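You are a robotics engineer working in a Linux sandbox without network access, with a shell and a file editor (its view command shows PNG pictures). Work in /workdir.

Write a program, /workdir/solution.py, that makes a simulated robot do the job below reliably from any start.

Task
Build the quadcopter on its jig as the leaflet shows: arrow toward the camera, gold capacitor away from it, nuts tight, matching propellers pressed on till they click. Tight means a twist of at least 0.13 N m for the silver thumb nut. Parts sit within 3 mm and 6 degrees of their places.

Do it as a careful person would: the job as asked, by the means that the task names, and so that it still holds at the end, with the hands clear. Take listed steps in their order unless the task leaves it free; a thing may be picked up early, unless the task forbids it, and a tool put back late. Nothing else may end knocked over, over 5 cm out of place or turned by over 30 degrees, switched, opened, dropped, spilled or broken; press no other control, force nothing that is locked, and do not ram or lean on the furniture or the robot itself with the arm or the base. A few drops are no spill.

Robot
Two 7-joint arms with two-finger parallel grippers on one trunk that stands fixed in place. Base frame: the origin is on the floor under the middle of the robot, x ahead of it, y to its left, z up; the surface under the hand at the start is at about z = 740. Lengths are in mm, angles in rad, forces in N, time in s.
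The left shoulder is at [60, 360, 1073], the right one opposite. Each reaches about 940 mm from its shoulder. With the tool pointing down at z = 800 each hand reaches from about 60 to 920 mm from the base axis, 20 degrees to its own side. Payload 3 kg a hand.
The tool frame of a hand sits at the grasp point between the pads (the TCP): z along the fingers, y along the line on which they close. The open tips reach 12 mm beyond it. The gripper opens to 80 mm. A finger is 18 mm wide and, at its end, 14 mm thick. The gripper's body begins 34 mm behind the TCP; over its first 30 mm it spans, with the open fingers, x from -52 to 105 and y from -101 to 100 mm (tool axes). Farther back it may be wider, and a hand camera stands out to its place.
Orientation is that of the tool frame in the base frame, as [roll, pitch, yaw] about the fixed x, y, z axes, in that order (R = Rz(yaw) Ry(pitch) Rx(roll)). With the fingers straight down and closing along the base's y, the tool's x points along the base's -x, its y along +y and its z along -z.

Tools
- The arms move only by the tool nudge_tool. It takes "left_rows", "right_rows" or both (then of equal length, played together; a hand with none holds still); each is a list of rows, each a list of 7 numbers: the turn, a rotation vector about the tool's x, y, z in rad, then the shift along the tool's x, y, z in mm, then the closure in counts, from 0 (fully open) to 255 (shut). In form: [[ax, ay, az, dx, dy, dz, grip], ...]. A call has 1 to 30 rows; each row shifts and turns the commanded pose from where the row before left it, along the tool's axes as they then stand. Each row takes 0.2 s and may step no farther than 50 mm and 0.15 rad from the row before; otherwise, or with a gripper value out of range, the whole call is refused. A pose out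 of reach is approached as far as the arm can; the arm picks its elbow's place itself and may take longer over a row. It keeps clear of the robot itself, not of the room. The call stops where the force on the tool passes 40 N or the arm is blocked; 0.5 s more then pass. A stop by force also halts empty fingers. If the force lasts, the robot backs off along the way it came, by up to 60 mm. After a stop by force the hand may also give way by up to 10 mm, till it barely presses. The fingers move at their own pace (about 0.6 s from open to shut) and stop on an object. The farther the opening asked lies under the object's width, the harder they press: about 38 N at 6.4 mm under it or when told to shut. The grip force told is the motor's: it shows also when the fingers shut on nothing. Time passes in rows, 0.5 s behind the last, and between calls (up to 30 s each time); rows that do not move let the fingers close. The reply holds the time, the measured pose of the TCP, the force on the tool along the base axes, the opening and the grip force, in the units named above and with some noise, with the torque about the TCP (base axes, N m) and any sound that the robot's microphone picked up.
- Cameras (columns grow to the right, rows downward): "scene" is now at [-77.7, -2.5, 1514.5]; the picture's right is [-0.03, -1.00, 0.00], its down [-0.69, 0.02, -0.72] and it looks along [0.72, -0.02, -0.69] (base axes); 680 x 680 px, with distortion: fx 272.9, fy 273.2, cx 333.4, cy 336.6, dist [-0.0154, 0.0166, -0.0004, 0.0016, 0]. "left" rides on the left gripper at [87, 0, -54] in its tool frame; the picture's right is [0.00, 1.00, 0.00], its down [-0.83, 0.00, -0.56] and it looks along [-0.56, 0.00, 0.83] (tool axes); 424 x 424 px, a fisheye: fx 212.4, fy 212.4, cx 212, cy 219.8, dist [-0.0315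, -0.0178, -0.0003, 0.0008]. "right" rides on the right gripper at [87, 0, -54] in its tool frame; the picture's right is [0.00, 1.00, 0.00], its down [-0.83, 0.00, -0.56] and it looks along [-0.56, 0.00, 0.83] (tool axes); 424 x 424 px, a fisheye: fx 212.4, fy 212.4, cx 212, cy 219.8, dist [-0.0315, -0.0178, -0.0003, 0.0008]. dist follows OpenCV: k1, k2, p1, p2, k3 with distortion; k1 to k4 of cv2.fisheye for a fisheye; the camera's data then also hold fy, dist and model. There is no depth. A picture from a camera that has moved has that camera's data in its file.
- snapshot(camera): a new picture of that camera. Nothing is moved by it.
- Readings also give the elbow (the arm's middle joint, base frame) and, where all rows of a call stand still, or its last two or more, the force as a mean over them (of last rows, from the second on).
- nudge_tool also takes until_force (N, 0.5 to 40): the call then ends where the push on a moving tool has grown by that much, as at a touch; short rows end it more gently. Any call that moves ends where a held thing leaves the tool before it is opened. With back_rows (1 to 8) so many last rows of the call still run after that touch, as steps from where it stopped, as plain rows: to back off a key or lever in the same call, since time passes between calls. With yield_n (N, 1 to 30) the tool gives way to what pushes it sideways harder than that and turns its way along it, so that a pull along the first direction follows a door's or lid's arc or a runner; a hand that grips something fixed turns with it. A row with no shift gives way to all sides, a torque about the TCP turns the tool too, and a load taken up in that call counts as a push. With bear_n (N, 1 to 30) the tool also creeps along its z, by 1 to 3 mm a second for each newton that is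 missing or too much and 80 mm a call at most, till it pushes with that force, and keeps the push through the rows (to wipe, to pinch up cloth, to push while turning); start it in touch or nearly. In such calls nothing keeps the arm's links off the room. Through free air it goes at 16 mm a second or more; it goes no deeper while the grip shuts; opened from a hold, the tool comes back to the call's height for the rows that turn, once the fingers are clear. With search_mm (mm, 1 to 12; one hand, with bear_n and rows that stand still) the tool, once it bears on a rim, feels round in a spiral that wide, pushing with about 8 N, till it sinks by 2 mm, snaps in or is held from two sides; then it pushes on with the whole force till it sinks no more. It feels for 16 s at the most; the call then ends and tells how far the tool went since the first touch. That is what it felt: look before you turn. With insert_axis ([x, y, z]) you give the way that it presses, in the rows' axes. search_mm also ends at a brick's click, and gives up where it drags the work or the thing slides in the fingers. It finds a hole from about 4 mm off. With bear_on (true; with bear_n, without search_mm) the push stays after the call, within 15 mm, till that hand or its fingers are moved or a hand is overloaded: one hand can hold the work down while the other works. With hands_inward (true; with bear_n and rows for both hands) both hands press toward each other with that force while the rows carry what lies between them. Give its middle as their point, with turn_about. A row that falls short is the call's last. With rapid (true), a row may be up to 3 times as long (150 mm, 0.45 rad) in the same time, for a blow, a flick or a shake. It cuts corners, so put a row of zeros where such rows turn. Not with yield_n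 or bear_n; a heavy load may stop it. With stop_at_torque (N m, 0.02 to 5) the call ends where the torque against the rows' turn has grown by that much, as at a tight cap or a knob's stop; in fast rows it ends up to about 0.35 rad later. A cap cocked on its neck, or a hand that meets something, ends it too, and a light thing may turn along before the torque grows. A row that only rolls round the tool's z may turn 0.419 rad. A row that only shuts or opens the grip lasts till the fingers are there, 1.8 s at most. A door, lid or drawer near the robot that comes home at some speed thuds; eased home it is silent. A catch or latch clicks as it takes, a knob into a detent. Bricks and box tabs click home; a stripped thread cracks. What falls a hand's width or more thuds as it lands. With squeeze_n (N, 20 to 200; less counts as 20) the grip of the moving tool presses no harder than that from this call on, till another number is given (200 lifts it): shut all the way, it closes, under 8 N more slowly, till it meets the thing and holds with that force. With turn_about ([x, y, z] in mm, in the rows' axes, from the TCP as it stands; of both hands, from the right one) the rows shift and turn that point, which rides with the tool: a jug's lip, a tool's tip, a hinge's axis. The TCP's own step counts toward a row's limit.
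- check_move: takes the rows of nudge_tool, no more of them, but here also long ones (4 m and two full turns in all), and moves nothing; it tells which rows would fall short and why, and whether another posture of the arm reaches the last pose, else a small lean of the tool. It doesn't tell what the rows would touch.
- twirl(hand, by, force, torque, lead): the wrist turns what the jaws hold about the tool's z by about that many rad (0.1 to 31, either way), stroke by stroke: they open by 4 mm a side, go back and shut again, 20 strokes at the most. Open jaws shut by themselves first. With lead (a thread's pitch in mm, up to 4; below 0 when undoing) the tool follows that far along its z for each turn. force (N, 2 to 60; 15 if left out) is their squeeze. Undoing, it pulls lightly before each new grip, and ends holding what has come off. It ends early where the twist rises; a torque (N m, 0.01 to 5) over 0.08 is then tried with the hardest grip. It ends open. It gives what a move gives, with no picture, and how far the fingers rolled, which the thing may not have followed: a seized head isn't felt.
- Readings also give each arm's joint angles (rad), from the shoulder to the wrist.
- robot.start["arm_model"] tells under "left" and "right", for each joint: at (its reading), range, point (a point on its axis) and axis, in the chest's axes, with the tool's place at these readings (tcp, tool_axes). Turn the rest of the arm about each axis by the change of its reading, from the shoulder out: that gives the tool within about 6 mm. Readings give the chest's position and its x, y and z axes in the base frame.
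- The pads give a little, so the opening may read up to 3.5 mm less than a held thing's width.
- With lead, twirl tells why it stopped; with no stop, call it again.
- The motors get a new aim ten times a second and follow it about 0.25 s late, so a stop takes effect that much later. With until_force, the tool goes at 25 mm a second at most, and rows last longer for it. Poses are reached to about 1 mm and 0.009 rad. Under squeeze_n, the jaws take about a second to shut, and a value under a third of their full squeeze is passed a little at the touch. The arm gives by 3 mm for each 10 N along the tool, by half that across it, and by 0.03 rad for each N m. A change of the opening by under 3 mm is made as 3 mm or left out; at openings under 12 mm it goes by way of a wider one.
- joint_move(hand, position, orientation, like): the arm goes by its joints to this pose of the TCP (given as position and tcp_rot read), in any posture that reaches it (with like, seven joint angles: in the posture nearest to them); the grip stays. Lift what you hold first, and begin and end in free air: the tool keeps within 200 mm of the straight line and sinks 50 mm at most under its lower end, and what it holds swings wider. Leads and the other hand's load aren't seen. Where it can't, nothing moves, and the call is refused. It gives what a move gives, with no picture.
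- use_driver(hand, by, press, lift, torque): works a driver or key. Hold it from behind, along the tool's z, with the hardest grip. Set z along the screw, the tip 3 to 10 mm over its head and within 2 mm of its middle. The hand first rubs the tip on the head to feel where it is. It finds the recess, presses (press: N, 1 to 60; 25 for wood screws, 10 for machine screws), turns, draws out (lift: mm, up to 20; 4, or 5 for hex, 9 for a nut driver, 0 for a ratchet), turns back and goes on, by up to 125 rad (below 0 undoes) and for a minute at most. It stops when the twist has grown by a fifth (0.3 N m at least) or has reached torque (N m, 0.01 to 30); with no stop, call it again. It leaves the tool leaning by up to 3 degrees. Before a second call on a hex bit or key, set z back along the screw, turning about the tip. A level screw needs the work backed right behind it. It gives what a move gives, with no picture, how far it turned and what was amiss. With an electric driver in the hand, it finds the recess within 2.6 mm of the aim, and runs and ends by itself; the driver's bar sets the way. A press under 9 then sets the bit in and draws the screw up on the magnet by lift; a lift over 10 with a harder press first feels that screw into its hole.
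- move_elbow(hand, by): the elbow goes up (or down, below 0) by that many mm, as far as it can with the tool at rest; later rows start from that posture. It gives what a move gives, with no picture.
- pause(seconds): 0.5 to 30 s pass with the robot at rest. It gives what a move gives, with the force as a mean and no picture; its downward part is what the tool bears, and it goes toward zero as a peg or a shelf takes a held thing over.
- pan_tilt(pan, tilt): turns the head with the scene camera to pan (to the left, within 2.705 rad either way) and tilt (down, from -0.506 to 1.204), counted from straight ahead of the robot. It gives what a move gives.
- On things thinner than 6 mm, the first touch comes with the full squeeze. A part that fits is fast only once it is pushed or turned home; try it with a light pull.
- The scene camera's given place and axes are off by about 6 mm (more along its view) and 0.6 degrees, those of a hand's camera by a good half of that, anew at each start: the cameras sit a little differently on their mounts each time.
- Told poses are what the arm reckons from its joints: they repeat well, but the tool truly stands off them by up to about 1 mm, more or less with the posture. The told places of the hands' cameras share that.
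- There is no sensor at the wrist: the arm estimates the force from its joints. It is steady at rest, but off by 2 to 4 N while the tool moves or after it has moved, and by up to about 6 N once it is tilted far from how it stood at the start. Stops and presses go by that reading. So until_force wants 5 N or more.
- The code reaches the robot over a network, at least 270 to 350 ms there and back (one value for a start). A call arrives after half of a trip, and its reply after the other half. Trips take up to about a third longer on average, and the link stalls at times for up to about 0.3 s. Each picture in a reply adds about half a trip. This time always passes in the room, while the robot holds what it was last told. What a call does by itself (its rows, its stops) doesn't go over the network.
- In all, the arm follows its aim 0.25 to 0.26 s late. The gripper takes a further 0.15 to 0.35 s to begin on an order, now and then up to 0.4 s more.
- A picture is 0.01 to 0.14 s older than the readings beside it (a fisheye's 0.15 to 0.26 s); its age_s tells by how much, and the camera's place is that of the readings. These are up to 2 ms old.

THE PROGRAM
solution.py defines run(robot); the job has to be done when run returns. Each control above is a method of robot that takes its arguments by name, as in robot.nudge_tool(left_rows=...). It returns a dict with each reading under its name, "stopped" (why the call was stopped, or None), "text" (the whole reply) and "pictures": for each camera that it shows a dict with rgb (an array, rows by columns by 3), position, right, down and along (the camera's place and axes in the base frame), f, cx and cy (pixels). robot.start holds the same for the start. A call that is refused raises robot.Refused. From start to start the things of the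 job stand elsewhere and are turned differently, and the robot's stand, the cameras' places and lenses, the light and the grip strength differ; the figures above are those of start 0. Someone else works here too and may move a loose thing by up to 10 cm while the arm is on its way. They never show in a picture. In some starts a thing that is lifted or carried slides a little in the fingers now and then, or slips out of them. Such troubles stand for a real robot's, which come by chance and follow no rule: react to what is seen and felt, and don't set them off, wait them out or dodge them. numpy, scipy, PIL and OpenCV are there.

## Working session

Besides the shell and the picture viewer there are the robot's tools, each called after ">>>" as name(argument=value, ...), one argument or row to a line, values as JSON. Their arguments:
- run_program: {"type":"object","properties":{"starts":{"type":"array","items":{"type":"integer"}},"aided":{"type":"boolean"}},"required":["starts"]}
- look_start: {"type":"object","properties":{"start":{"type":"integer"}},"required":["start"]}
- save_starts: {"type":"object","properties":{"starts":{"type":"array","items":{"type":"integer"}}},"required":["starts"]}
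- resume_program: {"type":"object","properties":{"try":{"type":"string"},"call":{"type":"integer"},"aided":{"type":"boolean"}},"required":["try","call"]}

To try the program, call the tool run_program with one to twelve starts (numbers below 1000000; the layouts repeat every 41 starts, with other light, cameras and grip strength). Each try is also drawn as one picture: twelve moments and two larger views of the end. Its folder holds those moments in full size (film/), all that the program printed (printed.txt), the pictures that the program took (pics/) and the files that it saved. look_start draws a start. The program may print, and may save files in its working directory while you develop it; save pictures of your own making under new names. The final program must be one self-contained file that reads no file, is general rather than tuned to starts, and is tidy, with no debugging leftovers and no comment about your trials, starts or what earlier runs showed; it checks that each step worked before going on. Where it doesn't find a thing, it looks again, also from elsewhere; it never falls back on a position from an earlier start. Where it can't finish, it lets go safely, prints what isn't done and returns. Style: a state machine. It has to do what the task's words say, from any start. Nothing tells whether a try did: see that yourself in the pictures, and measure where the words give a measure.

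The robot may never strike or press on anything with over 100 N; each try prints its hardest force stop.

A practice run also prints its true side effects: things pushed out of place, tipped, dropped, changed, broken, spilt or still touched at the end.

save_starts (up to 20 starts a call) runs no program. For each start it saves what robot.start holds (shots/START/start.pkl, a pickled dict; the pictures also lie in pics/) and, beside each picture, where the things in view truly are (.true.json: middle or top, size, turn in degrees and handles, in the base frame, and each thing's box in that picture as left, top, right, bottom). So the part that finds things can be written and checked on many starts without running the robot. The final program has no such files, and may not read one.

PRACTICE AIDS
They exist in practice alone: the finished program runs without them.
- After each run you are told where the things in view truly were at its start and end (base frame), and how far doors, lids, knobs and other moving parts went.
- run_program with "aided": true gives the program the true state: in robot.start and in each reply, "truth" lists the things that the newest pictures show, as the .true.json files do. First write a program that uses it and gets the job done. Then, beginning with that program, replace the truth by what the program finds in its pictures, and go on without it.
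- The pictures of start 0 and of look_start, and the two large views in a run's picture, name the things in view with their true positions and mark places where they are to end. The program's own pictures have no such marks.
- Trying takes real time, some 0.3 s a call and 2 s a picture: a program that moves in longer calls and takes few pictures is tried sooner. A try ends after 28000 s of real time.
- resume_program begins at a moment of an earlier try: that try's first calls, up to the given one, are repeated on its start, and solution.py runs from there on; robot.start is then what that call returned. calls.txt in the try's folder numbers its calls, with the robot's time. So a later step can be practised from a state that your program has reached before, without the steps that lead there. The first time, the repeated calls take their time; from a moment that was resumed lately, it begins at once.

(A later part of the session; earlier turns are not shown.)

```bash
cd /workdir && cat src/c_vision.py
```

```text
# ---------------------------------------------------------------- seeing

STUFFS = list(LOOKS)
UNKNOWN = len(STUFFS)
LOOK_TABLE = np.array([*LOOKS.values(), LOOKS["vague"]])
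UPWARD = 0.25       # silver mirrors its surroundings, and shows its own colour only where it faces up this much
AGREED = 0.45       # the share of a shape's edges that have to be found
# The turns that leave a part upright, on its side in eight directions, or upside down.
ATTITUDES = ([(0, 0, 0)] + [np.pi / 2 * np.array([np.cos(way), np.sin(way), 0]) for way in np.arange(8) * np.pi / 4]
             + [(np.pi, 0, 0)])
MOUNT = pose((86.6, 0, -53.4), Rotation.from_matrix([[0, -0.8268, -0.5625], [1, 0, 0], [0, -0.5625, 0.8268]])
             .as_matrix())


def tint(rgb):
    """Brightness and two hues of colours that are scaled to the gripper's white."""
    red, green, blue = np.moveaxis(np.maximum(rgb, 0), -1, 0)
    total = red + green + blue + 0.25
    return np.stack([np.log(total / 3.25), (red - green) / total, ((red + green) / 2 - blue) / total], -1)


def misfit(tints, stuff):
    """How unlike the stuffs (by number) these tints are, in squared spreads."""
    looks = LOOK_TABLE[stuff]
    return (((tints - looks[..., :3]) / looks[..., [3, 4, 4]]) ** 2).sum(-1)


class View:
    """One picture of a hand's fisheye, with where the hand stood and what is accounted for in it."""

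    def __init__(self, picture, gap, mount):
        axes = np.array([picture[name] for name in ("right", "down", "along")], float).T
        self.tool = pose(picture["position"], Rotation.from_matrix(axes).as_matrix()) @ inv(MOUNT)
        self.camera = self.tool @ mount
        self.hand = (self.tool, hand_solids(round(gap, 1)))
        self.focal = np.array([picture["f"], picture["fy"]], float)
        self.centre = np.array([picture["cx"], picture["cy"]], float)
        self.bend = np.append(np.array(picture["dist"], float)[::-1], 1.0)
        rgb = np.asarray(picture["rgb"], np.float32)
        body = self.pixels(apply(self.tool, [(20, y, -46) for y in range(-30, 31, 2)])).round().astype(int)
        self.rgb = rgb / np.median(cv2.blur(rgb, (5, 5))[body[:, 1], body[:, 0]], axis=0)
        self.tints = tint(cv2.GaussianBlur(self.rgb, (0, 0), 0.8))
        self.matches = {}
        self.size = rgb.shape[1::-1]
        grid = np.stack(np.meshgrid(*(np.arange(0.5, size, 2) for size in self.size)), -1)
        self.fan = self.rays(grid) @ self.camera[:3, :3]
        self.depth = self._enlarged(np.where(self.inside(grid, 3), np.inf, 0))
        self.known = np.maximum(self.match("table"), self.match("wood"))
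        self.explain([self.hand])

    def _enlarged(self, image):
        return cv2.resize(image.astype(np.float32), self.size, interpolation=cv2.INTER_NEAREST)

    def explain(self, scene):
        """Note what the scene's things hide (depth) and which colours they account for (known)."""
        rays = self.fan.reshape(-1, 3) @ self.camera[:3, :3].T
        depth, stuff = (self._enlarged(found.reshape(self.fan.shape[:2])) for found in self.cast(rays, scene))
        self.depth = np.minimum(self.depth, depth)
        for number in np.unique(stuff[stuff != UNKNOWN]).astype(int):
            region = cv2.dilate((stuff == number).astype(np.uint8), np.ones((5, 5)))
            self.known = np.maximum(self.known, region * self.match(STUFFS[number]))

    def cells(self, points):
        """The rows and columns of the pixels that show these points."""
        pixels = np.clip(self.pixels(points) + 0.5, 0, np.array(self.size) - 1).astype(int)
        return pixels[..., 1], pixels[..., 0]

    def shows(self, point, within=450):
        return self.depth[self.cells(point)] > 0 and length(point - self.camera[:3, 3]) < within

    def pixels(self, points, camera=None):
        local = apply(inv(self.camera if camera is None else camera), points)
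        off = length(local[..., :2]) + 1e-9
        angle = np.arctan2(off, local[..., 2])
        bent = angle * np.polyval(self.bend, np.minimum(angle, 1.5) ** 2)
        return self.centre + self.focal * local[..., :2] * (bent / off)[..., None]

    def rays(self, pixels):
        plane = (pixels - self.centre) / self.focal
        bent = length(plane) + 1e-9
        angle = bent
        for _ in range(8):
            angle = bent / np.polyval(self.bend, np.minimum(angle, 1.5) ** 2)
        local = np.concatenate([plane * (np.sin(angle) / bent)[..., None], np.cos(angle)[..., None]], -1)
        return local @ self.camera[:3, :3].T

    def point(self, pixels, height):
        """Where the pixels' rays reach that height."""
        eye, rays = self.camera[:3, 3], self.rays(np.asarray(pixels, float))
        return eye + rays * ((height - eye[2]) / np.minimum(rays[..., 2], -0.05))[..., None]

    def inside(self, pixels, margin=0):
        return ((length((pixels - self.centre) / self.focal) < 1 - margin / self.focal[0])
                & (pixels > margin).all(-1) & (pixels < np.array(self.size) - 1 - margin).all(-1))

    def colours(self, pixels):
        grid = np.asarray(pixels, np.float32).reshape(len(pixels), -1, 2)
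        found = cv2.remap(self.rgb, grid[..., 0], grid[..., 1], cv2.INTER_CUBIC)
        return found.reshape(*pixels.shape[:-1], 3)

    def match(self, stuff):
        """How well each pixel fits a stuff, from 0 to 1."""
        if stuff not in self.matches:
            self.matches[stuff] = 1 / (1 + (misfit(self.tints, STUFFS.index(stuff)) / 9) ** 2)
        return self.matches[stuff]

    def cast(self, rays, scene):
        """Depth and stuff of what each ray meets first among the scene's (pose, solids)."""
        depth, stuff = np.full(len(rays), np.inf), np.full(len(rays), UNKNOWN)
        for place, solids in scene:
            eye, local = apply(inv(place), self.camera[:3, 3]), rays @ place[:3, :3]
            for solid in solids:
                far = solid.entry(eye, local)
                nearer = far < depth
                depth[nearer], stuff[nearer] = far[nearer], STUFFS.index(solid.stuff)
                if solid.stuff == "silver":
                    upward = solid.normals_at(eye + local[nearer] * far[nearer, None]) @ place[2, :3]
                    stuff[np.flatnonzero(nearer)[upward < UPWARD]] = STUFFS.index("vague")
        return depth, stuff


class Edges:
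    """The visible edges of a shape in a view, and where the picture really shows them."""

    def __init__(self, view, place, solids, others, reach):
        self.view = view
        self._sample(place, solids)
        self._keep_visible(place, [(place, solids)] + others, reach)
        self.expected = len(self.points)
        self.weights = np.zeros(0)
        if self.expected:
            self._measure(reach)

    def _sample(self, place, solids):
        eye = apply(inv(place), self.view.camera[:3, 3])
        corners = np.vstack([solid.corners for solid in solids])
        pixels = self.view.pixels(apply(place, corners))
        first, starts, ends, shares = 0, [], [], []
        for solid in solids:
            for chain in solid.outlines(eye):
                chain = chain + first
                run = np.append(0, np.cumsum(length(np.diff(pixels[chain], axis=0)) + 1e-6))
                marks = np.arange(1.0, run[-1], 2.0)
                link = np.searchsorted(run, marks) - 1
                share = (marks - run[link]) / (run[link + 1] - run[link])
                clear = solid.smooth | (np.minimum(marks - run[link], run[link + 1] - marks) > 1.5)
                starts.append(chain[link][clear])
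                ends.append(chain[link + 1][clear])
                shares.append(share[clear])
            first += len(solid.corners)
        self.starts, self.ends, self.shares = (np.concatenate(part) for part in (starts, ends, shares))
        along = corners[self.ends] - corners[self.starts]
        self.points = corners[self.starts] + self.shares[:, None] * along
        self.pixels = self.view.pixels(apply(place, self.points))
        way = self.view.pixels(apply(place, self.points + 0.01 * along)) - self.pixels
        self.normals = way[:, ::-1] * (1, -1) / (length(way)[:, None] + 1e-12)
        self.sides = np.zeros((len(way), 2), int)

    def _keep(self, mask):
        for name in ("starts", "ends", "shares", "points", "pixels", "normals", "sides"):
            setattr(self, name, getattr(self, name)[mask])

    def _keep_visible(self, place, scene, reach):
        self._keep(self.view.inside(self.pixels, reach + 4))
        beside = np.array([-2.2, -0.4, 0, 0.4, 2.2])[:, None, None]
        rays = self.view.rays(self.pixels + beside * self.normals).reshape(-1, 3)
        depth, stuff = (found.reshape(5, -1) for found in self.view.cast(rays, scene))
        in_front = depth[2] > length(apply(place, self.points) - self.view.camera[:3, 3]) - 0.4
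        self.sides = stuff[[1, 3]].T
        self._keep(in_front & (stuff[0] == stuff[1]) & (stuff[3] == stuff[4]) & (stuff[1] != stuff[3])
                   & (stuff != STUFFS.index("vague")).all(0))

    def _measure(self, reach):
        across = np.arange(-reach - 3, reach + 3.1, 0.5)
        line = self.pixels[:, None] + across[:, None] * self.normals[:, None]
        way = self.normals[:, None, ::-1] * (1, -1)
        profile = sum(self.view.colours(line + shift * way) for shift in (-1, 0, 1)) / 3
        before, after = profile[:, :-8], profile[:, 8:]
        change = after - before
        slope = ((profile[:, 5:-3] - profile[:, 3:-5] + 0.5 * (profile[:, 6:-2] - profile[:, 2:-6]))
                 * change).sum(-1) / (length(change) + 1e-6)
        tints = tint(before), tint(after)
        cost, swapped = (sum(np.minimum(misfit(tints[i], self.sides[:, [order[i]]]), 30) for i in (0, 1))
                         for order in ((0, 1), (1, 0)))
        peak = (slope >= np.roll(slope, 1, 1)) & (slope > np.roll(slope, -1, 1)) & (slope > 0.04)
        peak[:, [0, 1, -2, -1]] = False
        score = ((peak & (cost < 16) & (cost < swapped - 1)) * np.sqrt(np.abs(slope))
                 * np.exp(-cost / 16 - (across[4:-4] / reach) ** 2 / 2))
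        rows, best = np.arange(len(score)), np.clip(score.argmax(1), 2, score.shape[1] - 3)
        low, top, high = (slope[rows, best + shift] for shift in (-1, 0, 1))
        offset = across[4:-4][best] + 0.25 * (low - high) / np.minimum(low - 2 * top + high, -1e-6)
        found = score[rows, best] > 0
        self.pixels = self.pixels + offset[:, None] * self.normals
        self.weights = np.minimum(top / 0.25, 1.0)[found]
        self._keep(found)

    def errors(self, place, camera=None):
        """How far, in pixels, the shape's edges lie from the measured ones."""
        return ((self.view.pixels(apply(place, self.points), camera) - self.pixels) * self.normals).sum(1)


def solve(errors, edges, values, spreads, reach):
    """Robust least squares of the edges' errors; the values are drawn toward zero within their spreads."""
    weights = np.concatenate([edge.weights for edge in edges])
    tolerance = max(reach / 2.5, 0.8)
    now = errors(values)
    slopes = np.column_stack([(errors(values + delta) - now) / 1e-3 for delta in np.diag(spreads * 1e-3)])
    change = np.zeros(len(values))
    for _ in range(8):
        trust = weights / (1 + ((now + slopes @ change) / tolerance) ** 2) ** 2
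        normal = slopes.T @ (trust[:, None] * slopes) + np.eye(len(values))
        change = -np.linalg.solve(normal, slopes.T @ (trust * now) + values / spreads)
    agreed = (np.abs(now + slopes @ change) < 1).sum() / max(sum(edge.expected for edge in edges), 20)
    return values + spreads * change, agreed


def refine(views, place, solids, others, spreads, axes=None, reaches=(6, 4, 2.5, 2)):
    """The pose near place at which the shape's edges fit the views, and the share of them that do.
    The spreads tell how far it may shift along the axes (or else its own) and turn about them."""
    axes = place if axes is None else axes

    def moved(change):
        return axes @ step(change) @ inv(axes) @ place

    values, spreads = np.zeros(6), np.array(spreads, float)
    for reach in reaches:
        edges = [Edges(view, moved(values), solids, [view.hand] + others, reach) for view in views]
        values, agreed = solve(lambda now: np.concatenate([edge.errors(moved(now)) for edge in edges]),
                               edges, values, spreads, reach)
    return moved(values), agreed


def evidence(views, kind, places):
    """For each pose: by how much a part there would account better for the views, over how much of them,
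    and over how much if nothing hid it."""
    points, normals, stuffs = kind.skin
    turns = places[:, :3, :3].transpose(0, 2, 1)
    points, normals = points @ turns + places[:, None, :3, 3], normals @ turns
    names, layers = np.unique(stuffs, return_inverse=True)
    plain = (stuffs != "silver") | (normals[..., 2] > UPWARD)
    sums = np.zeros((3, len(places)))
    for view in views:
        sight = points - view.camera[:3, 3]
        far = np.sqrt(np.einsum("...i,...i", sight, sight))
        facing = np.maximum(-np.einsum("...i,...i", normals, sight) / far, 0)
        area = plain * facing / np.maximum(far.mean(1, keepdims=True), 80) ** 2
        rows, columns = view.cells(points)
        seen = area * (view.depth[rows, columns] > far - 3)
        gain = np.array([view.match(name) for name in names])[layers, rows, columns] - view.known[rows, columns]
        sums += [(seen * gain).sum(1), seen.sum(1), area.sum(1)]
    return sums


def likeness(views, kind, place):
    """How well the views show the part at this place, from -1 to 1 (None: it is mostly out of sight)."""
    sums = np.array([evidence([view], kind, place[None])[:, 0] for view in views]).reshape(-1, 3)
    gain, seen, _ = sums[sums[:, 1] > 0.5 * sums[:, 2]].sum(0)
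    return gain / seen if seen else None


def climb(views, kind, places, floor, sway=0.0):
    """The best pose that is bred from these, in finer and finer steps; its tilt may change if there is a sway."""
    rng, places = np.random.default_rng(0), np.array(places)
    freedom = np.array([sway > 0, sway > 0, 1]) * min(2.5 / kind.size, 0.03)
    for spread in np.geomspace(8, 0.6, 9):
        heights = places[:, 2, :3] @ kind.skin[0].T
        places[:, 2, 3] = np.maximum(np.minimum(places[:, 2, 3], floor + 105 - heights.max(1)), floor - heights.min(1))
        best = places[np.argsort(-evidence(views, kind, places)[0])[:12]]
        places = np.repeat(best, 160 // len(best), 0)
        steps = rng.normal(size=(len(places), 6)) * spread * rng.uniform(0.2, 1.2, (len(places), 1))
        middles = places[:, :3, :3] @ kind.middle + places[:, :3, 3] + steps[:, :3]
        places[:, :3, :3] = Rotation.from_rotvec(steps[:, 3:] * freedom).as_matrix() @ places[:, :3, :3]
        places[:, :3, 3] = middles - places[:, :3, :3] @ kind.middle
        places = np.concatenate([best, places])
    return best[0]


def stands_alone(views, kind, place):
    """Whether what lies round the part is accounted for, so that it isn't just a piece of something larger."""
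    angles = np.linspace(0, 2 * np.pi, 40)
    ring = apply(place, kind.middle) + (kind.size + 6) * np.column_stack([np.cos(angles), np.sin(angles), 0 * angles])
    known = np.concatenate([view.known[view.cells(ring)][view.depth[view.cells(ring)] > 100] for view in views])
    return known.sum() > 0.5 * len(known)


def pinpoint(views, kind, places, others, table, sway=0.0):
    """The pose near these that fits the views best, and the share of its edges that agree (0: it isn't there)."""
    place = climb(views, kind, places, table - 1, sway)
    if (likeness(views, kind, place) or 0) < 0.15 or not stands_alone(views, kind, place):
        return place, 0
    tilt = sway / 3 + 1e-5
    return refine(views, place, kind.solids, others, [3, 3, 3, tilt, tilt, 0.1], pose(apply(place, kind.middle)))


def patches(view, kind, table):
    """Roughly where the patches of a kind's colour lie that nothing accounts for."""
    mask = (view.match(kind.mark) - view.known > 0.4) & (view.depth > 0)
    _, _, stats, middles = cv2.connectedComponentsWithStats(mask.astype(np.uint8))
    for middle, area in zip(middles[1:], stats[1:, cv2.CC_STAT_AREA]):
        point = view.point(middle, table + 20)
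        scale = view.focal[0] / length(point - view.camera[:3, 3])
        around = tuple(slice(max(int(at - 70 * scale), 0), int(at + 70 * scale) + 1) for at in middle[::-1])
        if view.shows(point) and 0.15 < area / scale ** 2 / kind.mark_area < 4 and view.known[around].mean() > 0.4:
            yield point


def guesses(kind, eye, point, table, attitude, sway):
    """Poses of a part that has a patch of its colour on the ray through this point, within sway of the attitude."""
    rng, count = np.random.default_rng(0), 700
    turns = (Rotation.from_rotvec(rng.normal(size=(count, 3)) * sway) * Rotation.from_rotvec(attitude)
             * Rotation.from_rotvec(rng.uniform(0, 2 * np.pi, (count, 1)) * (0, 0, 1)))
    anchors = turns.apply(rng.choice([solid.middle for solid in kind.solids if solid.stuff == kind.mark], count))
    places = np.tile(np.eye(4), (count, 1, 1))
    places[:, :3, :3] = turns.as_matrix()
    lowest = (places[:, 2, :3] @ kind.skin[0].T).min(1)
    levels = table + BOLT_TOP * rng.uniform(size=count) ** 2 + anchors[:, 2] - lowest
    places[:, :3, 3] = eye + (point - eye) * ((levels - eye[2]) / (point[2] - eye[2]))[:, None] - anchors
    return places


def discover(views, kind, others, table, tumbled=False):
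    """The parts of a kind that the views show beside the others: upright ones, or in any attitude."""
    attitudes = [((0, 0, 0), 0.0)] + [(attitude, kind.sway) for attitude in ATTITUDES if tumbled]
    found, tried = [], []
    for view in views:
        for point in list(patches(view, kind, table)):
            if view.known[view.cells(point)] > 0.5 or any(length(point - other) < 8 for other in tried):
                continue
            tried.append(point)
            showing, best = [one for one in views if one.shows(point)], (None, AGREED)
            for attitude, sway in attitudes:
                fit = pinpoint(showing, kind, guesses(kind, view.camera[:3, 3], point, table, attitude, sway),
                               others, table, sway)
                if fit[1] > best[1]:
                    best = fit[0], fit[1] + 0.04
            if best[0] is not None:
                found.append(Thing(kind, kind.way_up(best[0])))
                others = others + [found[-1].shape]
                for one in views:
                    one.explain(others[-1:])
    return found


def calibrate(views, jig):
    """How the camera sits on the hand, and where the jig stands, from views of the jig and the fingers."""
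    seen = []
    for view in views:
        rough = climb([view], JIG, [jig], jig[2, 3] - 8)
        place, agreed = refine([view], rough, JIG.solids, [], [6, 6, 6, 0.03, 0.03, 0.05], reaches=(9, 6, 4, 2.5))
        if agreed > AGREED:
            seen.append(Edges(view, place, JIG.solids, [view.hand], 2))
    if len(seen) < 4:
        return None
    values = np.zeros(10 + 3 * len(seen))
    spreads = np.array([4] * 3 + [0.01] * 3 + [10, 10, 1, 0.1] + [0.3] * 3 * len(seen))
    fingers = []

    def errors(now):
        mount, place = MOUNT @ step(now[:6]), jig @ flat(*now[6:10])
        return np.concatenate(
            [edge.errors(place, pose(shift) @ edge.view.tool @ mount)
             for edge, shift in zip(seen, now[10:].reshape(-1, 3))]
            + [edge.errors(np.eye(4), mount) for edge in fingers])

    for reach in (40, 15, 5, 5, 3, 2):
        values, agreed = solve(errors, seen + fingers, values, spreads, reach)
        for view in views:
            view.camera = view.tool @ MOUNT @ step(values[:6])
        if reach <= 5:
            fingers = [Edges(edge.view, *edge.view.hand, [], reach) for edge in seen[:3]]
    return (MOUNT @ step(values[:6]), jig @ flat(*values[6:10])) if agreed > AGREED else None


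class Ground:
    """A map of the table's plane: where it is bare, where wood lies and where the leaflet stands."""

    CELL = 5.0

    def __init__(self, height):
        cells = np.meshgrid(np.arange(450, 1200, self.CELL), np.arange(-700, 700, self.CELL), [height], indexing="ij")
        self.points = np.stack(cells, -1)[:, :, 0]
        self.shares = {stuff: np.zeros(self.points.shape[:2]) for stuff in ("table", "wood", "paper")}
        self.range = np.full(self.points.shape[:2], 520.0)

    def add(self, view):
        """Take over the cells that this view shows about as closely as any before."""
        cells, far = view.cells(self.points), length(self.points - view.camera[:3, 3])
        clear = cv2.erode(np.isinf(view.depth).astype(np.uint8), np.ones((5, 5))) > 0
        better = clear[cells] & (far < self.range + 30)
        self.range[better] = far[better]
        for stuff, share in self.shares.items():
            share[better] = view.match(stuff)[cells][better]

    def _areas(self, stuff, gaps, least):
        mask = cv2.morphologyEx((self.shares[stuff] > 0.5).astype(np.uint8), cv2.MORPH_CLOSE, np.ones((gaps, gaps)))
        return cv2.morphologyEx(mask, cv2.MORPH_OPEN, np.ones((least, least))) > 0

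    def bare(self, points):
        """How far the table is bare round each cell, and free of these points."""
        mask = self._areas("table", 3, 3).astype(np.uint8)
        cells = np.round((points - self.points[0, 0])[:, :2] / self.CELL).astype(int)
        mask[tuple(np.clip(cells, 0, np.array(mask.shape) - 1).T)] = 0
        return cv2.distanceTransform(mask, cv2.DIST_L2, 5) * self.CELL

    def wood(self):
        """Points just under the top of the tray and of the rack's board."""
        return self.points[self._areas("wood", 3, 3)] + (0, 0, TRAY_TOP - 2.5)

    def leaflet(self, behind):
        """Points on the face of the leaflet, which leans back."""
        paper = self._areas("paper", 5, 9) & (self.points[..., 0] > behind)
        foot = self.points[paper & (paper.cumsum(0) == 1)]
        return (foot[:, None] + np.arange(0, 300, 8)[:, None] * (0.25, 0, 1)).reshape(-1, 3)
```

```bash
cd /workdir && cat src/d_hand.py src/e_plan.py
```

```text
# ---------------------------------------------------------------- moving

ARM_LENGTH, WRIST_BACK, WRIST_OUT = 719.0, 207.0, 88.0
TWIST_RANGE = np.radians([-203, 105])
PLAY = np.array([0.55] * 3 + [0.005] * 3)       # how far the tool may rest from its commanded pose
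SHUT, OPEN = 0.0, 80.0


def tool_pose(position, heading, lean=0.0):
    """Fingers down and the camera looking along heading; lean swings the finger tips that way."""
    return flat(*position, heading) @ spin((0, np.pi - lean, 0))


def looking_at(target, heading, lean, distance):
    """The tool's pose from which its camera has the target in view, clear of the fingers."""
    sight = np.array([-np.sin(0.42), 0, np.cos(0.42)])
    return tool_pose(target, heading, lean) @ pose(-distance * sight - MOUNT[:3, 3])


def heading_of(tool):
    return float(np.arctan2(-tool[0, 1], tool[1, 1]))


class Dropped(Exception):
    """The part has slipped out of the fingers."""


class Hand:
    """One arm with its gripper and camera."""

    def __init__(self, robot, side):
        self.robot, self.side = robot, side
        self.sign = 1 if side == "left" else -1
        self.shoulder = np.add(robot.start["chest position"], robot.start["arm_model"][side]["point"][0])
        self.mount = MOUNT
        self.opening = OPEN
        self.load = 0           # the width of what it holds
        self.aim = np.eye(4)
        self._read(robot.start)
        self.aim = self.tool

    def _read(self, reply):
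        turn = Rotation.from_euler("xyz", reply[f"{self.side}_tcp_rot"]).as_matrix()
        self.tool = pose(reply[f"{self.side}_position"], turn)
        self.gap = reply[f"{self.side}_finger_gap"]
        self.force = np.array(reply[f"{self.side}_force"])
        self.aim = self.tool @ step(np.clip(step_of(inv(self.tool) @ self.aim), -PLAY, PLAY))
        return reply

    def _shoulder_from(self, tools):
        return np.einsum("...ji,...j->i...", tools[..., :3, :3], self.shoulder - tools[..., :3, 3])

    def twist(self, tools):
        """The last joint's angle with the tool at these poses."""
        x, y, _ = self._shoulder_from(tools)
        middle = TWIST_RANGE.mean()
        return wrap(np.arctan2(self.sign * y, x) - middle) + middle

    def spare_reach(self, tools):
        """How many mm the arm could still stretch at these poses (below 0: it doesn't get there)."""
        x, y, z = self._shoulder_from(tools)
        allowed = (np.abs(self.twist(tools) - TWIST_RANGE.mean()) < np.ptp(TWIST_RANGE) / 2)
        allowed &= self.sign * tools[..., 1, 3] > -280
        return np.where(allowed, ARM_LENGTH - np.hypot(np.hypot(x, y) - WRIST_OUT, z + WRIST_BACK), -1)

    def _parts(self, tool):
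        """A pose as position, heading and tilt, with the heading counted the way the wrist can turn."""
        x, y, _ = tool[:3, 3] - self.shoulder
        about = np.arctan2(y, x) + self.sign * self.twist(tool)
        heading = about + wrap(heading_of(tool) - about)
        return np.concatenate([tool[:3, 3], [heading], step_of(inv(tool_pose((0, 0, 0), heading)) @ tool)[3:]])

    def _play(self, poses, **options):
        """Send the rows that lead through these poses."""
        grip = round(255 * (1 - self.opening / OPEN))
        for first in range(0, len(poses), 30):
            chain = [self.aim] + poses[first:first + 30]
            rows = [[*map(float, np.roll(step_of(inv(a) @ b), 3)), grip] for a, b in zip(chain, chain[1:])]
            self.aim = chain[-1]
            reply = self._read(self.robot.nudge_tool(**{f"{self.side}_rows": rows}, **options))
            if self.load and (self.gap < self.load - 6 or "left the tool" in (reply["stopped"] or "")):
                raise Dropped
            if reply["stopped"]:
                break
        return reply

    def move(self, *goals, pace=40.0, **options):
        """Go straight from goal to goal, at most pace mm a row."""
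        poses, start = [], self._parts(self.aim)
        for goal in goals:
            end = self._parts(goal)
            turn = abs(end[3] - start[3]) + length(end[4:] - start[4:])
            rows = int(max(length(end[:3] - start[:3]) / pace, turn / 0.125)) + 1
            poses += [tool_pose(part[:3], part[3]) @ spin(part[4:]) for part in np.linspace(start, end, rows + 1)[1:]]
            start = end
        return self._play(poses, **options)

    def stay(self, rows=1, **options):
        return self._play([self.aim] * rows, **options)

    def off(self, goal):
        """How far the tool is from a pose, in units of its play."""
        return np.abs(step_of(inv(self.tool) @ goal) / PLAY).max()

    def settle(self, goal):
        """Take up what is left of the way to the goal; tells whether the tool is there."""
        for _ in range(3):
            if self.off(goal) < 1.15:
                break
            self.move(goal)
        return self.off(goal) < 3

    def travel(self, goal, height, pace=40.0):
        """Go up to that height, across on the robot's side of the work, and down to the goal."""
        def over(tool, radius=np.inf):
            out = tool[:2, 3] - self.shoulder[:2]
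            spot = self.shoulder[:2] + out * min(1, radius / length(out))
            return pose((*spot, max(height, tool[2, 3])), tool[:3, :3])

        way = [over(self.aim), over(goal), goal]
        if abs(self._parts(goal)[3] - self._parts(self.aim)[3]) > 0.3 or length((goal - self.aim)[:2, 3]) > 120:
            way[1:1] = [over(self.aim, 730), over(goal, 730)]
        return not self.move(*way, pace=pace)["stopped"] and self.settle(goal)

    def set_fingers(self, opening):
        self.opening, self.load = opening, 0
        return self.stay(2)

    def twirl(self, **options):
        reply = self._read(self.robot.twirl(hand=self.side, **options))
        self.opening = self.gap
        return reply

    def look(self):
        return View(self.robot.snapshot(camera=self.side)["pictures"][self.side], self.gap, self.mount)


# ---------------------------------------------------------------- choosing a grip

FINGER_ROOMS = {13.0: 0, 6.0: 2.5}      # how much wider than a part the fingers open, and at what cost
LEANS = (0, 4, -4, 8, -8, 12, -12, 16, -16, 21, -21, 26, -26, 31, -31, 36, -36, 40, -40, -45, -50, -55)


@dataclass(eq=False)
class Grip:
    """A way to hold a kind of part."""
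    tool: np.ndarray            # the tool's pose in the part's frame
    width: float
    opening: float
    cost: float


@dataclass(eq=False)
class Move:
    """A hand takes a part at one pose of its tool and lets go of it at another."""
    hand: Hand
    grip: Grip
    pick: np.ndarray
    put: np.ndarray
    cost: float
    aside: bool = False         # the part goes to a rest on the table, to be taken anew


@lru_cache(maxsize=None)
def grips(kind):
    found = []
    for hold in kind.holds:
        for heading, lean, room in itertools.product(hold.headings, LEANS, FINGER_ROOMS):
            angle = np.radians(lean)
            tips = (hold.along, 0, hold.depth + 9 * abs(np.sin(angle)) + 4 * np.cos(angle))
            cost = (hold.cost + FINGER_ROOMS[room] + abs(lean) / 6 + (lean / 20) ** 2
                    + abs(wrap(heading - hold.headings[0], 180)) / 15)
            tool = tool_pose(tips, np.radians(heading), angle) @ pose((0, 0, -8))
            found.append(Grip(tool, hold.width, hold.width + room, cost))
    return sorted(found, key=lambda grip: grip.cost)


@dataclass(eq=False)
class Surroundings:
    """What a hand has to keep clear of."""
    points: np.ndarray
    table: float
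    mishaps: list               # poses of the tool that didn't work out

    def near(self, point, lowest):
        close = (length(self.points[:, :2] - point[:2]) < 270) & (self.points[:, 2] > lowest - 12)
        return Surroundings(self.points[close], self.table, self.mishaps)

    def clearance(self, tool, narrow, wide):
        """How much room the hand has at this pose. All but the finger tips needs a margin on top."""
        local, least = apply(inv(tool), self.points), 30.0
        for solid in hand_hull(narrow, wide):
            near = local[((local - solid.middle) ** 2).sum(1) < (solid.radius + least) ** 2]
            room = solid.gap(near).min(initial=99)
            if solid.stuff != "pad":
                room = min(room, apply(tool, solid.corners)[:, 2].min() - self.table) - 2
            least = min(least, room)
        return least

    def misgiving(self, tool):
        return sum(10 * np.exp(-length(step_of(inv(tool) @ other) / ([8] * 3 + [0.4] * 3)) ** 2)
                   for other in self.mishaps)


class Station:
    """A place of a part, and how the hands can hold it there."""

    def __init__(self, kind, place, surroundings, cost=0.0):
        self.kind, self.cost, self.stances = kind, cost, {}
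        self.surroundings = surroundings.near(place[:3, 3], apply(place, kind.frame)[:, 2].min())
        tilt, options = tilt_of(place), [(0, place)]
        if tilt > 0.02:
            # The fingers need not match a fallen part exactly: they right it as they close, or the table does.
            if not kind.period:
                place = kind.like(place, flat(0, 0, 0, np.arctan2(place[1, 2], place[0, 2])) @ spin((0, tilt, 0)))
            options = [(20 * angle + lift, raised(righted(place, kind.middle, min(angle / tilt, 1)), lift))
                       for angle in (0, 0.2, 0.4) for lift in (0, 2.5, 5)]
        self.costs, self.places = map(np.array, zip(*[(extra, one @ turn) for extra, one in options
                                                      for turn in kind.turns()]))

    def stance(self, hand, grip):
        """The cost and the tool's pose of the best way for this hand to have this grip here (None: there is none)."""
        if (hand, grip) not in self.stances:
            self.stances[hand, grip] = self._best_stance(hand, grip)
        return self.stances[hand, grip]

    def _best_stance(self, hand, grip):
        tools = self.places @ grip.tool
        spare, twist = hand.spare_reach(tools), hand.twist(tools)
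        lean, roll, down, height = tools[:, 2].T
        tips = height + 12 * down - 9 * np.abs(lean) - (grip.opening / 2 + 15.5) * np.abs(roll)
        cramped = np.maximum(np.maximum(twist - TWIST_RANGE[1] + 0.4, TWIST_RANGE[0] + 0.3 - twist), 0)
        costs = self.costs + 30 / np.maximum(spare, 1) + 0.35 * np.abs(twist) + 3 * cramped + 8 * np.abs(roll)
        possible = (spare > 2.5) & (down < -0.5) & (np.abs(roll) < 0.6) & (tips > self.surroundings.table + 0.3)
        best = None
        for number in sorted(np.flatnonzero(possible), key=costs.__getitem__):
            if best and costs[number] >= best[0]:
                break
            room = self.surroundings.clearance(tools[number], grip.width, grip.opening)
            if room > 0.8:
                cost = costs[number] + max(0, 4 / room - 0.5) + self.surroundings.misgiving(tools[number])
                best = (cost, tools[number]) if not best or cost < best[0] else best
        return best


def link(start, end, choices, limit):
    """The cheapest move from one station to another that costs less than the limit."""
    best = None
    for hand, grip in choices:
        if grip.cost >= limit:
            break
        pick = start.stance(hand, grip)
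        put = pick and grip.cost + pick[0] < limit and end.stance(hand, grip)
        if put and grip.cost + pick[0] + put[0] < limit:
            best = Move(hand, grip, pick[1], put[1], grip.cost + pick[0] + put[0])
            limit = best.cost
    return best


def plan(hands, source, seat, rests, straight):
    """The next move of a part: to its seat if it may go straight there, or to one of the rests (cheapest first)."""
    choices = [(hand, grip) for grip in grips(source.kind) for hand in hands]
    best = link(source, seat, choices, 60) if straight else None
    for rest in rests:
        limit = (best.cost if best else 90) - rest.cost
        if limit < 3:
            break
        first = link(source, rest, choices, limit - 1.5)
        second = first and link(seat, rest, choices, limit - first.cost)
        if second:
            best = Move(first.hand, first.grip, first.pick, first.put, first.cost + second.cost + rest.cost, True)
    return best
```

```bash
cd /workdir && cat src/f_job.py
```

```text
# ---------------------------------------------------------------- the job

TABLE_GUESS = 740.0
HOVER = 5.0                     # of a part over the posts that take it
TOUCH, PRESS = 7.0, 34.0        # N
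NUT_TORQUE, THREAD_PITCH = 0.2, 0.8
TRIES = 9
# Where to look over the table, for the left hand and mirrored for the right: x, y, heading, lean.
SURVEY = [(620, 70, 0, 0), (660, 250, 0, 0), (660, 440, 0, 0), (840, 410, 0, 0.35), (850, 190, 0, 0.35)]
WIDER_SURVEY = [(760, 170, -1.3, 0), (760, 380, -1.3, 0), (680, 560, 0, 0), (840, 550, 0, 0.35), (760, 380, 1.0, 0)]
# How to look at one place from all sides: heading, lean.
SIDES = [(0, 0.45), (0, 0), (1.2, 0), (-1.2, 0.25), (-1.9, 0), (-3.0, -0.1)]


class Job:
    """The state machine. Each state is a method that returns the next one."""

    def __init__(self, robot):
        self.robot = robot
        self.hands = [Hand(robot, "left"), Hand(robot, "right")]
        self.hand = self.hands[0]
        self.steps = leaflet()
        self.table = TABLE_GUESS
        self.jig = self.ground = None
        self.loose = []
        self.step = self.thing = self.move = None
        self.held = None        # the part's pose in the tool's frame
        self.seat = None        # where it is to go, as the hand that holds it sees it
        self.lost = None        # where a part was last, that is now unaccounted for
        self.mishaps = []
        self.tries = self.misses = 0

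    def run(self):
        state = self.find_jig
        while state:
            try:
                state = state()
            except Dropped:
                state = self.recover
            except self.robot.Refused as refusal:
                print(f"The robot refused a call: {refusal}")
                state = None
        self.finish()

    # -------- what is known of the table

    def fixed(self):
        return [thing for thing in [self.jig] + [step.part for step in self.steps] if thing]

    def scene(self, *without):
        return [thing.shape for thing in self.fixed() + self.loose if thing not in without]

    def surroundings(self, *without):
        points = [thing.frame for thing in self.fixed() + self.loose if thing not in without]
        points += [self.ground.wood(), self.ground.leaflet(self.jig.place[0, 3] + 115)]
        return Surroundings(np.vstack(points), self.table, self.mishaps)

    def base(self):
        return self.step.base.part if self.step.base else self.jig

    def target(self):
        return self.base().place @ self.step.seat

    def is_missing(self, kind):
        needed = sum(step.kind is kind and not step.part for step in self.steps)
        return needed > sum(thing.kind is kind for thing in self.loose)

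    def is_seated(self, thing):
        seat = thing.kind.like(self.target(), thing.place)
        off = thing.middle - apply(seat, thing.kind.middle)
        return (length(off[:2]) < 2.7 and -2.5 < off[2] < self.step.play
                and length(step_of(inv(seat) @ thing.place)[3:]) < np.radians(5.5))

    def review(self, views):
        """Account for the known things in the views, and forget those that are gone from their places."""
        for view in views:
            view.explain([thing.shape for thing in self.fixed()])
        for thing in list(self.loose):
            score = likeness([view for view in views if view.shows(thing.middle, 300)], thing.kind, thing.place)
            if score is not None and score < 0.08:
                self.loose.remove(thing)
        for view in views:
            view.explain([thing.shape for thing in self.loose])

    def add_missing(self, views):
        """Take in the parts that are unaccounted for, and the lie of the table."""
        for kind in filter(self.is_missing, KINDS):
            self.loose += discover(views, kind, self.scene(), self.table, tumbled=self.tries and kind is self.step.kind)
        for view in views:
            self.ground.add(view)

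    def rests(self, thing):
        """The stations on the bare table where a part can be set down, cheapest first."""
        kind, surroundings = thing.kind, self.surroundings(thing)
        room, points = self.ground.bare(surroundings.points)[::5, ::5], self.ground.points[::5, ::5]
        spots = points[room > kind.size + 12]
        costs = 6 + (length(spots - thing.middle) + length(spots - self.target()[:3, 3])) / 200
        for number in np.argsort(costs)[:60]:
            for yaw in np.arange(0, kind.period or 0.1, np.pi / 4):
                place = flat(*spots[number], yaw) @ pose(-kind.middle * (1, 1, 0))
                yield Station(kind, place, surroundings, costs[number])

    # -------- moves that several states make

    def park(self, hand):
        goal = tool_pose((440, 540 * hand.sign, self.table + 280), 0)
        if length((hand.tool - goal)[:3, 3]) > 20:
            hand.travel(goal, self.table + 150)

    def travel(self, hand, goal):
        """Go there over all that lies on the table, with the other hand out of the way."""
        self.park(self.hands[hand is self.hands[0]])
        top = max([self.table + BOLT_TOP] + [thing.frame[:, 2].max() for thing in self.fixed() + self.loose])
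        bulk = [solid.corners for solid in hand_hull(SHUT, round(hand.opening))]
        if hand.load:
            bulk.append(apply(self.held, self.thing.kind.frame))
        lowest = min((np.vstack(bulk) @ tool[2, :3]).min() for tool in (hand.aim, goal))
        return hand.travel(goal, top - lowest + (13 if hand.load else 40), pace=25 if hand.load else 40)

    def is_free(self, hand, tool, surroundings):
        return hand.spare_reach(tool) > 3 and surroundings.clearance(tool, SHUT, round(hand.opening)) > 8

    def tour(self, hand, tools):
        """The views from these poses."""
        hand.opening, views = OPEN, []
        for tool in tools:
            if self.ground is None or self.is_free(hand, tool, self.surroundings()):
                self.travel(hand, tool)
                views.append(hand.look())
        return views

    def overlook(self, hand, vantages):
        return self.tour(hand, [looking_at((x, y * hand.sign, self.table), heading * hand.sign, lean, 255)
                                for x, y, heading, lean in vantages])

    def circle(self, hand, point, distance):
        middle = (*point[:2], self.table + FRAME_TOP)
        return self.tour(hand, [looking_at(middle, heading * hand.sign, lean, distance) for heading, lean in SIDES])

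    def back_off(self):
        """Open the fingers a little, and lift the hand straight up."""
        self.hand.set_fingers(self.move.grip.opening)
        self.hand.move(raised(self.hand.aim, 42), pace=14)

    def holding(self, place):
        """The tool's pose that has the held part at this place."""
        return self.thing.kind.like(place, self.move.put @ self.held) @ inv(self.held)

    def above_seat(self):
        return (self.hand.tool @ self.held)[2, 3] - self.seat[2, 3]

    def retry(self, why, state=None):
        """Count a mishap, and go on with the given state or take the step up again from its start."""
        print(f"{self.step.name}: {why}")
        self.tries += 1
        return state or self.take_stock

    # -------- getting to know the place

    def find_jig(self):
        for vantage in [(750, 30, 0, 0.1)] + SURVEY + WIDER_SURVEY:
            for hand in self.hands:
                found = discover(self.overlook(hand, [vantage]), JIG, [], self.table)
                if found:
                    self.jig = Thing(JIG, flat(*found[0].place[:2, 3], self.table, yaw_of(found[0].place)))
                    return self.calibrate
        print("The jig is nowhere to be seen.")
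        return None

    def calibrate(self):
        places = []
        for hand in self.hands:
            views = self.circle(hand, self.jig.place[:3, 3], 165)
            result = calibrate(views, self.jig.place)
            result = result or calibrate(views + self.circle(hand, self.jig.place[:3, 3], 200), self.jig.place)
            if not result:
                print(f"The {hand.side} camera doesn't make out the jig.")
                return None
            hand.mount, self.jig.place = result
            places.append(self.jig.place)
        self.jig.place = places[0] @ step(step_of(inv(places[0]) @ places[1]) / 2)
        self.table = self.jig.place[2, 3]
        return self.survey

    def survey(self):
        views = [view for hand in self.hands[::-1] for view in self.overlook(hand, SURVEY)]
        self.ground = Ground(self.table)
        self.review(views)
        self.add_missing(views)
        return self.next_step

    # -------- finding a part

    def next_step(self):
        self.step = next((step for step in self.steps if not step.part), None)
        self.tries, self.lost, self.mishaps = 0, None, []
        return self.step and self.take_stock

    def take_stock(self):
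        return self.search if self.is_missing(self.step.kind) else self.choose_part

    def search(self):
        """Look from more and more places until all parts of the wanted kind are accounted for."""
        hands = sorted(self.hands, key=lambda hand: hand is not self.hand)
        rounds = [(self.circle, hand, self.lost, 190) for hand in hands if self.lost is not None]
        rounds += [(self.overlook, hand, vantages) for vantages in (SURVEY, WIDER_SURVEY) for hand in hands]
        rounds += [(self.circle, hand, self.jig.place[:3, 3] + (0, 70 * hand.sign, 0), 190) for hand in hands]
        for look, *where in rounds:
            views = look(*where)
            self.review(views)
            self.add_missing(views)
            if not self.is_missing(self.step.kind):
                break
        return self.choose_part

    def choose_part(self):
        """Settle which part goes on next and how, unless one sits on the seat already."""
        step_, target = self.step, self.target()
        things = sorted((thing for thing in self.loose if thing.kind is step_.kind),
                        key=lambda thing: length((thing.place - target)[:2, 3]))
        seated = things and self.is_seated(things[0])
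        if seated and step_.fast:
            step_.part = things[0]
            self.loose.remove(step_.part)
            return self.next_step
        if self.tries >= TRIES:
            return None
        if seated and step_.kind is NUT:
            self.thing = things[0]
            return self.tighten
        for self.thing in things:
            surroundings = self.surroundings(self.thing)
            source, seat = (Station(step_.kind, place, surroundings) for place in (self.thing.place, target))
            self.move = plan(self.hands, source, seat, self.rests(self.thing), tilt_of(self.thing.place) < 0.02)
            if self.move:
                self.hand = self.move.hand
                return self.measure_part
        self.loose = [thing for thing in self.loose if thing not in things]
        self.tries += 2
        return self.retry("there is no way to take the part where it lies" if things else "the part isn't to be seen")

    def measure_part(self):
        """Look at the part from two sides, the second time from right over the grip."""
        hand, thing, kind, move = self.hand, self.thing, self.thing.kind, self.move
        hand.opening = move.grip.opening
        above, surroundings = raised(move.pick, 45), self.surroundings()
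        level = flat(0, 0, 0, heading_of(above))
        aside = [pose(apply(level, shift)) @ above for shift in
                 ((70, 0, 20), (50, 0, 45), (0, 60, 15), (0, -60, 15), (-15, 60, 40), (-15, -60, 40), (-50, 0, 20))]
        aside = next((tool for tool in aside if self.is_free(hand, tool, surroundings)), raised(above, 60))
        self.travel(hand, aside)
        views = [hand.look()]
        hand.move(pose((*above[:2, 3], aside[2, 3]), above[:3, :3]), above)
        views.append(hand.look())
        self.loose.remove(thing)
        self.review(views)
        sway = kind.sway * (tilt_of(thing.place) > 0.02)
        place, agreed = pinpoint(views, kind, [thing.place], self.scene(), self.table, sway)
        if agreed < AGREED:
            self.lost, state = thing.middle, self.retry("the part isn't where it was seen")
            self.add_missing(views)
            return state
        pick = kind.like(place, thing.place) @ inv(thing.place) @ move.pick
        change, move.pick, thing.place = step_of(inv(move.pick) @ pick), pick, place
        self.loose.append(thing)
        for view in views:
            view.explain([thing.shape])
        self.add_missing(views)
        if np.abs(change / ([5] * 3 + [0.1] * 3)).max() > 1 or not self.is_clear(pick):
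            return self.retry("the part lies differently than it seemed")
        return self.grasp

    def is_clear(self, pick):
        grip = self.move.grip
        return self.surroundings(self.thing).clearance(pick, grip.width, grip.opening) > -1.5

    # -------- moving a part

    def grasp(self):
        hand, thing, grip, pick = self.hand, self.thing, self.move.grip, self.move.pick
        hand.move(raised(pick, 40))
        blocked = hand.move(raised(pick, 14), pace=5, until_force=TOUCH)["stopped"]
        blocked = blocked or hand.move(pick, pace=2.5, until_force=TOUCH)["stopped"]
        if not blocked:
            hand.settle(pick)
        if length((hand.tool - pick)[:3, 3]) < 3.5:
            hand.set_fingers(SHUT)
        if abs(hand.gap - grip.width + 1) > 3:
            self.mishaps.append(pick)
            self.back_off()
            return self.retry("the fingers didn't get round the part as they should")
        self.held = inv(hand.tool) @ thing.kind.like(thing.place, pick @ inv(grip.tool))
        self.held[1, 3] = inv(grip.tool)[1, 3]
        hand.load, self.misses = grip.width, 0
        self.loose.remove(thing)
        hand.move(raised(hand.aim, 12), pace=4)
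        return self.set_down if self.move.aside else self.carry

    def recover(self):
        """Get the empty hand clear of where the part fell."""
        self.lost = self.hand.tool[:3, 3]
        self.back_off()
        return self.retry("the part slipped out of the fingers")

    def set_aside(self):
        """Find a rest for the part in the fingers."""
        self.thing.place = self.hand.tool @ self.held
        stances = (rest.stance(self.hand, self.move.grip) for rest in self.rests(self.thing))
        self.move.put = next(filter(None, stances), (0, self.move.pick))[1]
        return self.set_down

    def set_down(self):
        hand, put = self.hand, self.move.put
        self.travel(hand, raised(put, 16))
        if hand.move(raised(put, 1), pace=1.5, until_force=TOUCH)["stopped"]:
            hand.move(raised(hand.aim, 1.5))
        self.thing.place = put @ inv(self.move.grip.tool)
        self.loose.append(self.thing)
        self.back_off()
        self.tries += 0.5
        return self.take_stock

    def carry(self):
        if self.travel(self.hand, raised(self.holding(self.target()), self.step.post + HOVER)):
            return self.align
        self.mishaps.append(self.move.put)
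        return self.retry("the hand didn't get over the seat", self.set_aside)

    # -------- fitting a part

    def check_hold(self, view):
        """Bring the part's pose in the fingers up to date; tells whether it is still held squarely."""
        solids, place, pads = self.thing.kind.solids, view.tool @ self.held, view.tool @ pose((0, 0, 6))
        fits = [refine([view], place, solids, [], [0.3, 0.5, 0.3, 0.01, 0.01, 0.02], pads, (5, 3, 2))]
        for slide in (0, 3, 6):
            slid, agreed = refine([view], raised(place, -slide), solids, [], [1, 0.5, 2, 0.01, 0.06, 0.02], pads)
            fits.append((slid, agreed - 0.12))
        place, agreed = max(fits, key=lambda fit: fit[1])
        if agreed > 0.3:
            self.held = inv(view.tool) @ place
        return agreed > 0.3 and length(step_of(self.held @ self.move.grip.tool)[3:]) < 0.14

    def align(self):
        """Put the part right over its posts, by pictures that show both."""
        hand, base, views = self.hand, self.base(), []
        start, spreads = hand.aim, [0.4] * 3 + [0.001] * 3
        if self.step.base:
            # The blades hide the motor, and its arm has some play on the bolt.
            spreads = [0.6, 2, 0.4, 0.001, 0.001, 0.02]
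            for side in (22, -22):
                hand.move(raised(start @ pose((0, side, 0)), 6), pace=20)
                views.append(hand.look())
            hand.move(start, pace=20)
        views.append(hand.look())
        if not self.check_hold(views[-1]):
            return self.retry("the part has slid in the fingers", self.set_aside)
        for view in views:
            view.hand = view.tool, view.hand[1] + [solid.moved(self.held) for solid in self.thing.kind.solids]
        place, agreed = refine(views, base.place, base.kind.solids, self.scene(base), spreads)
        if self.step.base and agreed > AGREED:
            base.place = place
        self.seat = (place if agreed > AGREED else base.place) @ self.step.seat
        hover = raised(self.holding(self.seat), self.step.post + HOVER)
        hand.move(hover)
        hand.settle(hover)
        return self.insert

    def insert(self):
        """Lower the part till it touches; where that is too early, feel for the holes."""
        hand, step_ = self.hand, self.step
        hand.move(raised(self.holding(self.seat), -2), pace=1.5, until_force=TOUCH)
        if self.above_seat() > step_.play:
            hand.stay(2, bear_n=10, search_mm=3, insert_axis=[float(way) for way in -hand.tool[2, :3]])
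        if self.above_seat() <= step_.play:
            return self.press_home if step_.base else self.let_go
        hand.move(raised(hand.aim, step_.post + HOVER - self.above_seat()), pace=3)
        self.misses += 1
        return self.retry("the part doesn't go down on its posts", self.align if self.misses < 2 else self.set_aside)

    def press_home(self):
        """Press the propeller straight down till it clicks. The arm gives more along the tool than across."""
        hand = self.hand
        give = 0.15 * ((0, 0, -1) - hand.tool[:3, 2] * hand.tool[2, 2])
        reply = hand.move(pose(give * (PRESS + 12)) @ hand.aim, pace=1, until_force=PRESS)
        hand.move(pose(-give * max(hand.force[2], 0)) @ hand.aim)
        self.step.fast = "snap" in (reply.get("heard") or "")
        if not self.step.fast:
            self.step.fast = bool(hand.move(raised(hand.aim, 5), pace=1, until_force=TOUCH)["stopped"])
        if self.step.fast:
            return self.let_go
        self.misses += 1
        hand.move(raised(hand.aim, self.step.post + HOVER - self.above_seat()), pace=3)
        return self.retry("the propeller didn't click", self.align if self.misses < 2 else self.set_aside)

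    def let_go(self):
        self.thing.place = raised(self.seat, np.clip(self.above_seat(), 0, self.step.play - 2.5))
        self.back_off()
        return self.inspect

    def inspect(self):
        """See where the part has ended."""
        thing = self.thing
        sideways = 2 if thing.kind in ARMS.values() else 0.4
        thing.place, agreed = refine([self.hand.look()], thing.place, thing.kind.solids, self.scene(),
                                     [0.4, sideways, 2, 0.01, 0.01, 0.02])
        thing.place = righted(thing.place, thing.kind.middle)
        if agreed > 0.3 and self.is_seated(thing):
            self.loose.append(thing)
            return self.choose_part
        self.lost = thing.middle
        return self.retry("the part doesn't seem to sit on its seat")

    def tighten(self):
        """Take the nut from straight above, and run it down till it is tight."""
        thing, grip = self.thing, grips(NUT)[0]
        station = Station(NUT, thing.place, self.surroundings(thing))
        options = [(station.stance(hand, grip), hand) for hand in self.hands if station.stance(hand, grip)]
        if not options:
            return self.retry("no hand gets at the nut")
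        (_, tool), hand = min(options, key=lambda option: option[0][0] - 3 * (option[1] is self.hand))
        self.hand, self.move, hand.opening = hand, Move(hand, grip, tool, tool, 0), grip.opening
        self.travel(hand, raised(tool, 30))
        if hand.move(tool, pace=3, until_force=TOUCH)["stopped"] or not hand.settle(tool):
            self.back_off()
            return self.retry("the fingers didn't get round the nut")
        rolled = 0
        while rolled < 55 and not self.step.fast:
            reply = hand.twirl(by=min(31, 56 - rolled), force=15, torque=NUT_TORQUE, lead=THREAD_PITCH)
            rolled += max(reply["fingers rolled"], 8)
            self.step.fast = "torque asked" in (reply["stopped"] or "")
        self.back_off()
        self.loose.remove(thing)
        if not self.step.fast:
            self.lost = thing.middle
            return self.retry("the nut doesn't get tight")
        self.step.play, thing.place[2, 3] = 2.5, self.target()[2, 3]
        return self.inspect

    def finish(self):
        hand = self.hand
        if hand.load:
            hand.load = 0
            hand.move(raised(hand.aim, self.table - hand.aim[2, 3]), pace=4, until_force=TOUCH)
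            self.back_off()
        for hand in self.hands:
            self.park(hand)
        undone = [step.name for step in self.steps if not step.part]
        print("Not done: " + ", ".join(undone) if undone else "The quadcopter is built.")


def run(robot):
    Job(robot).run()
```

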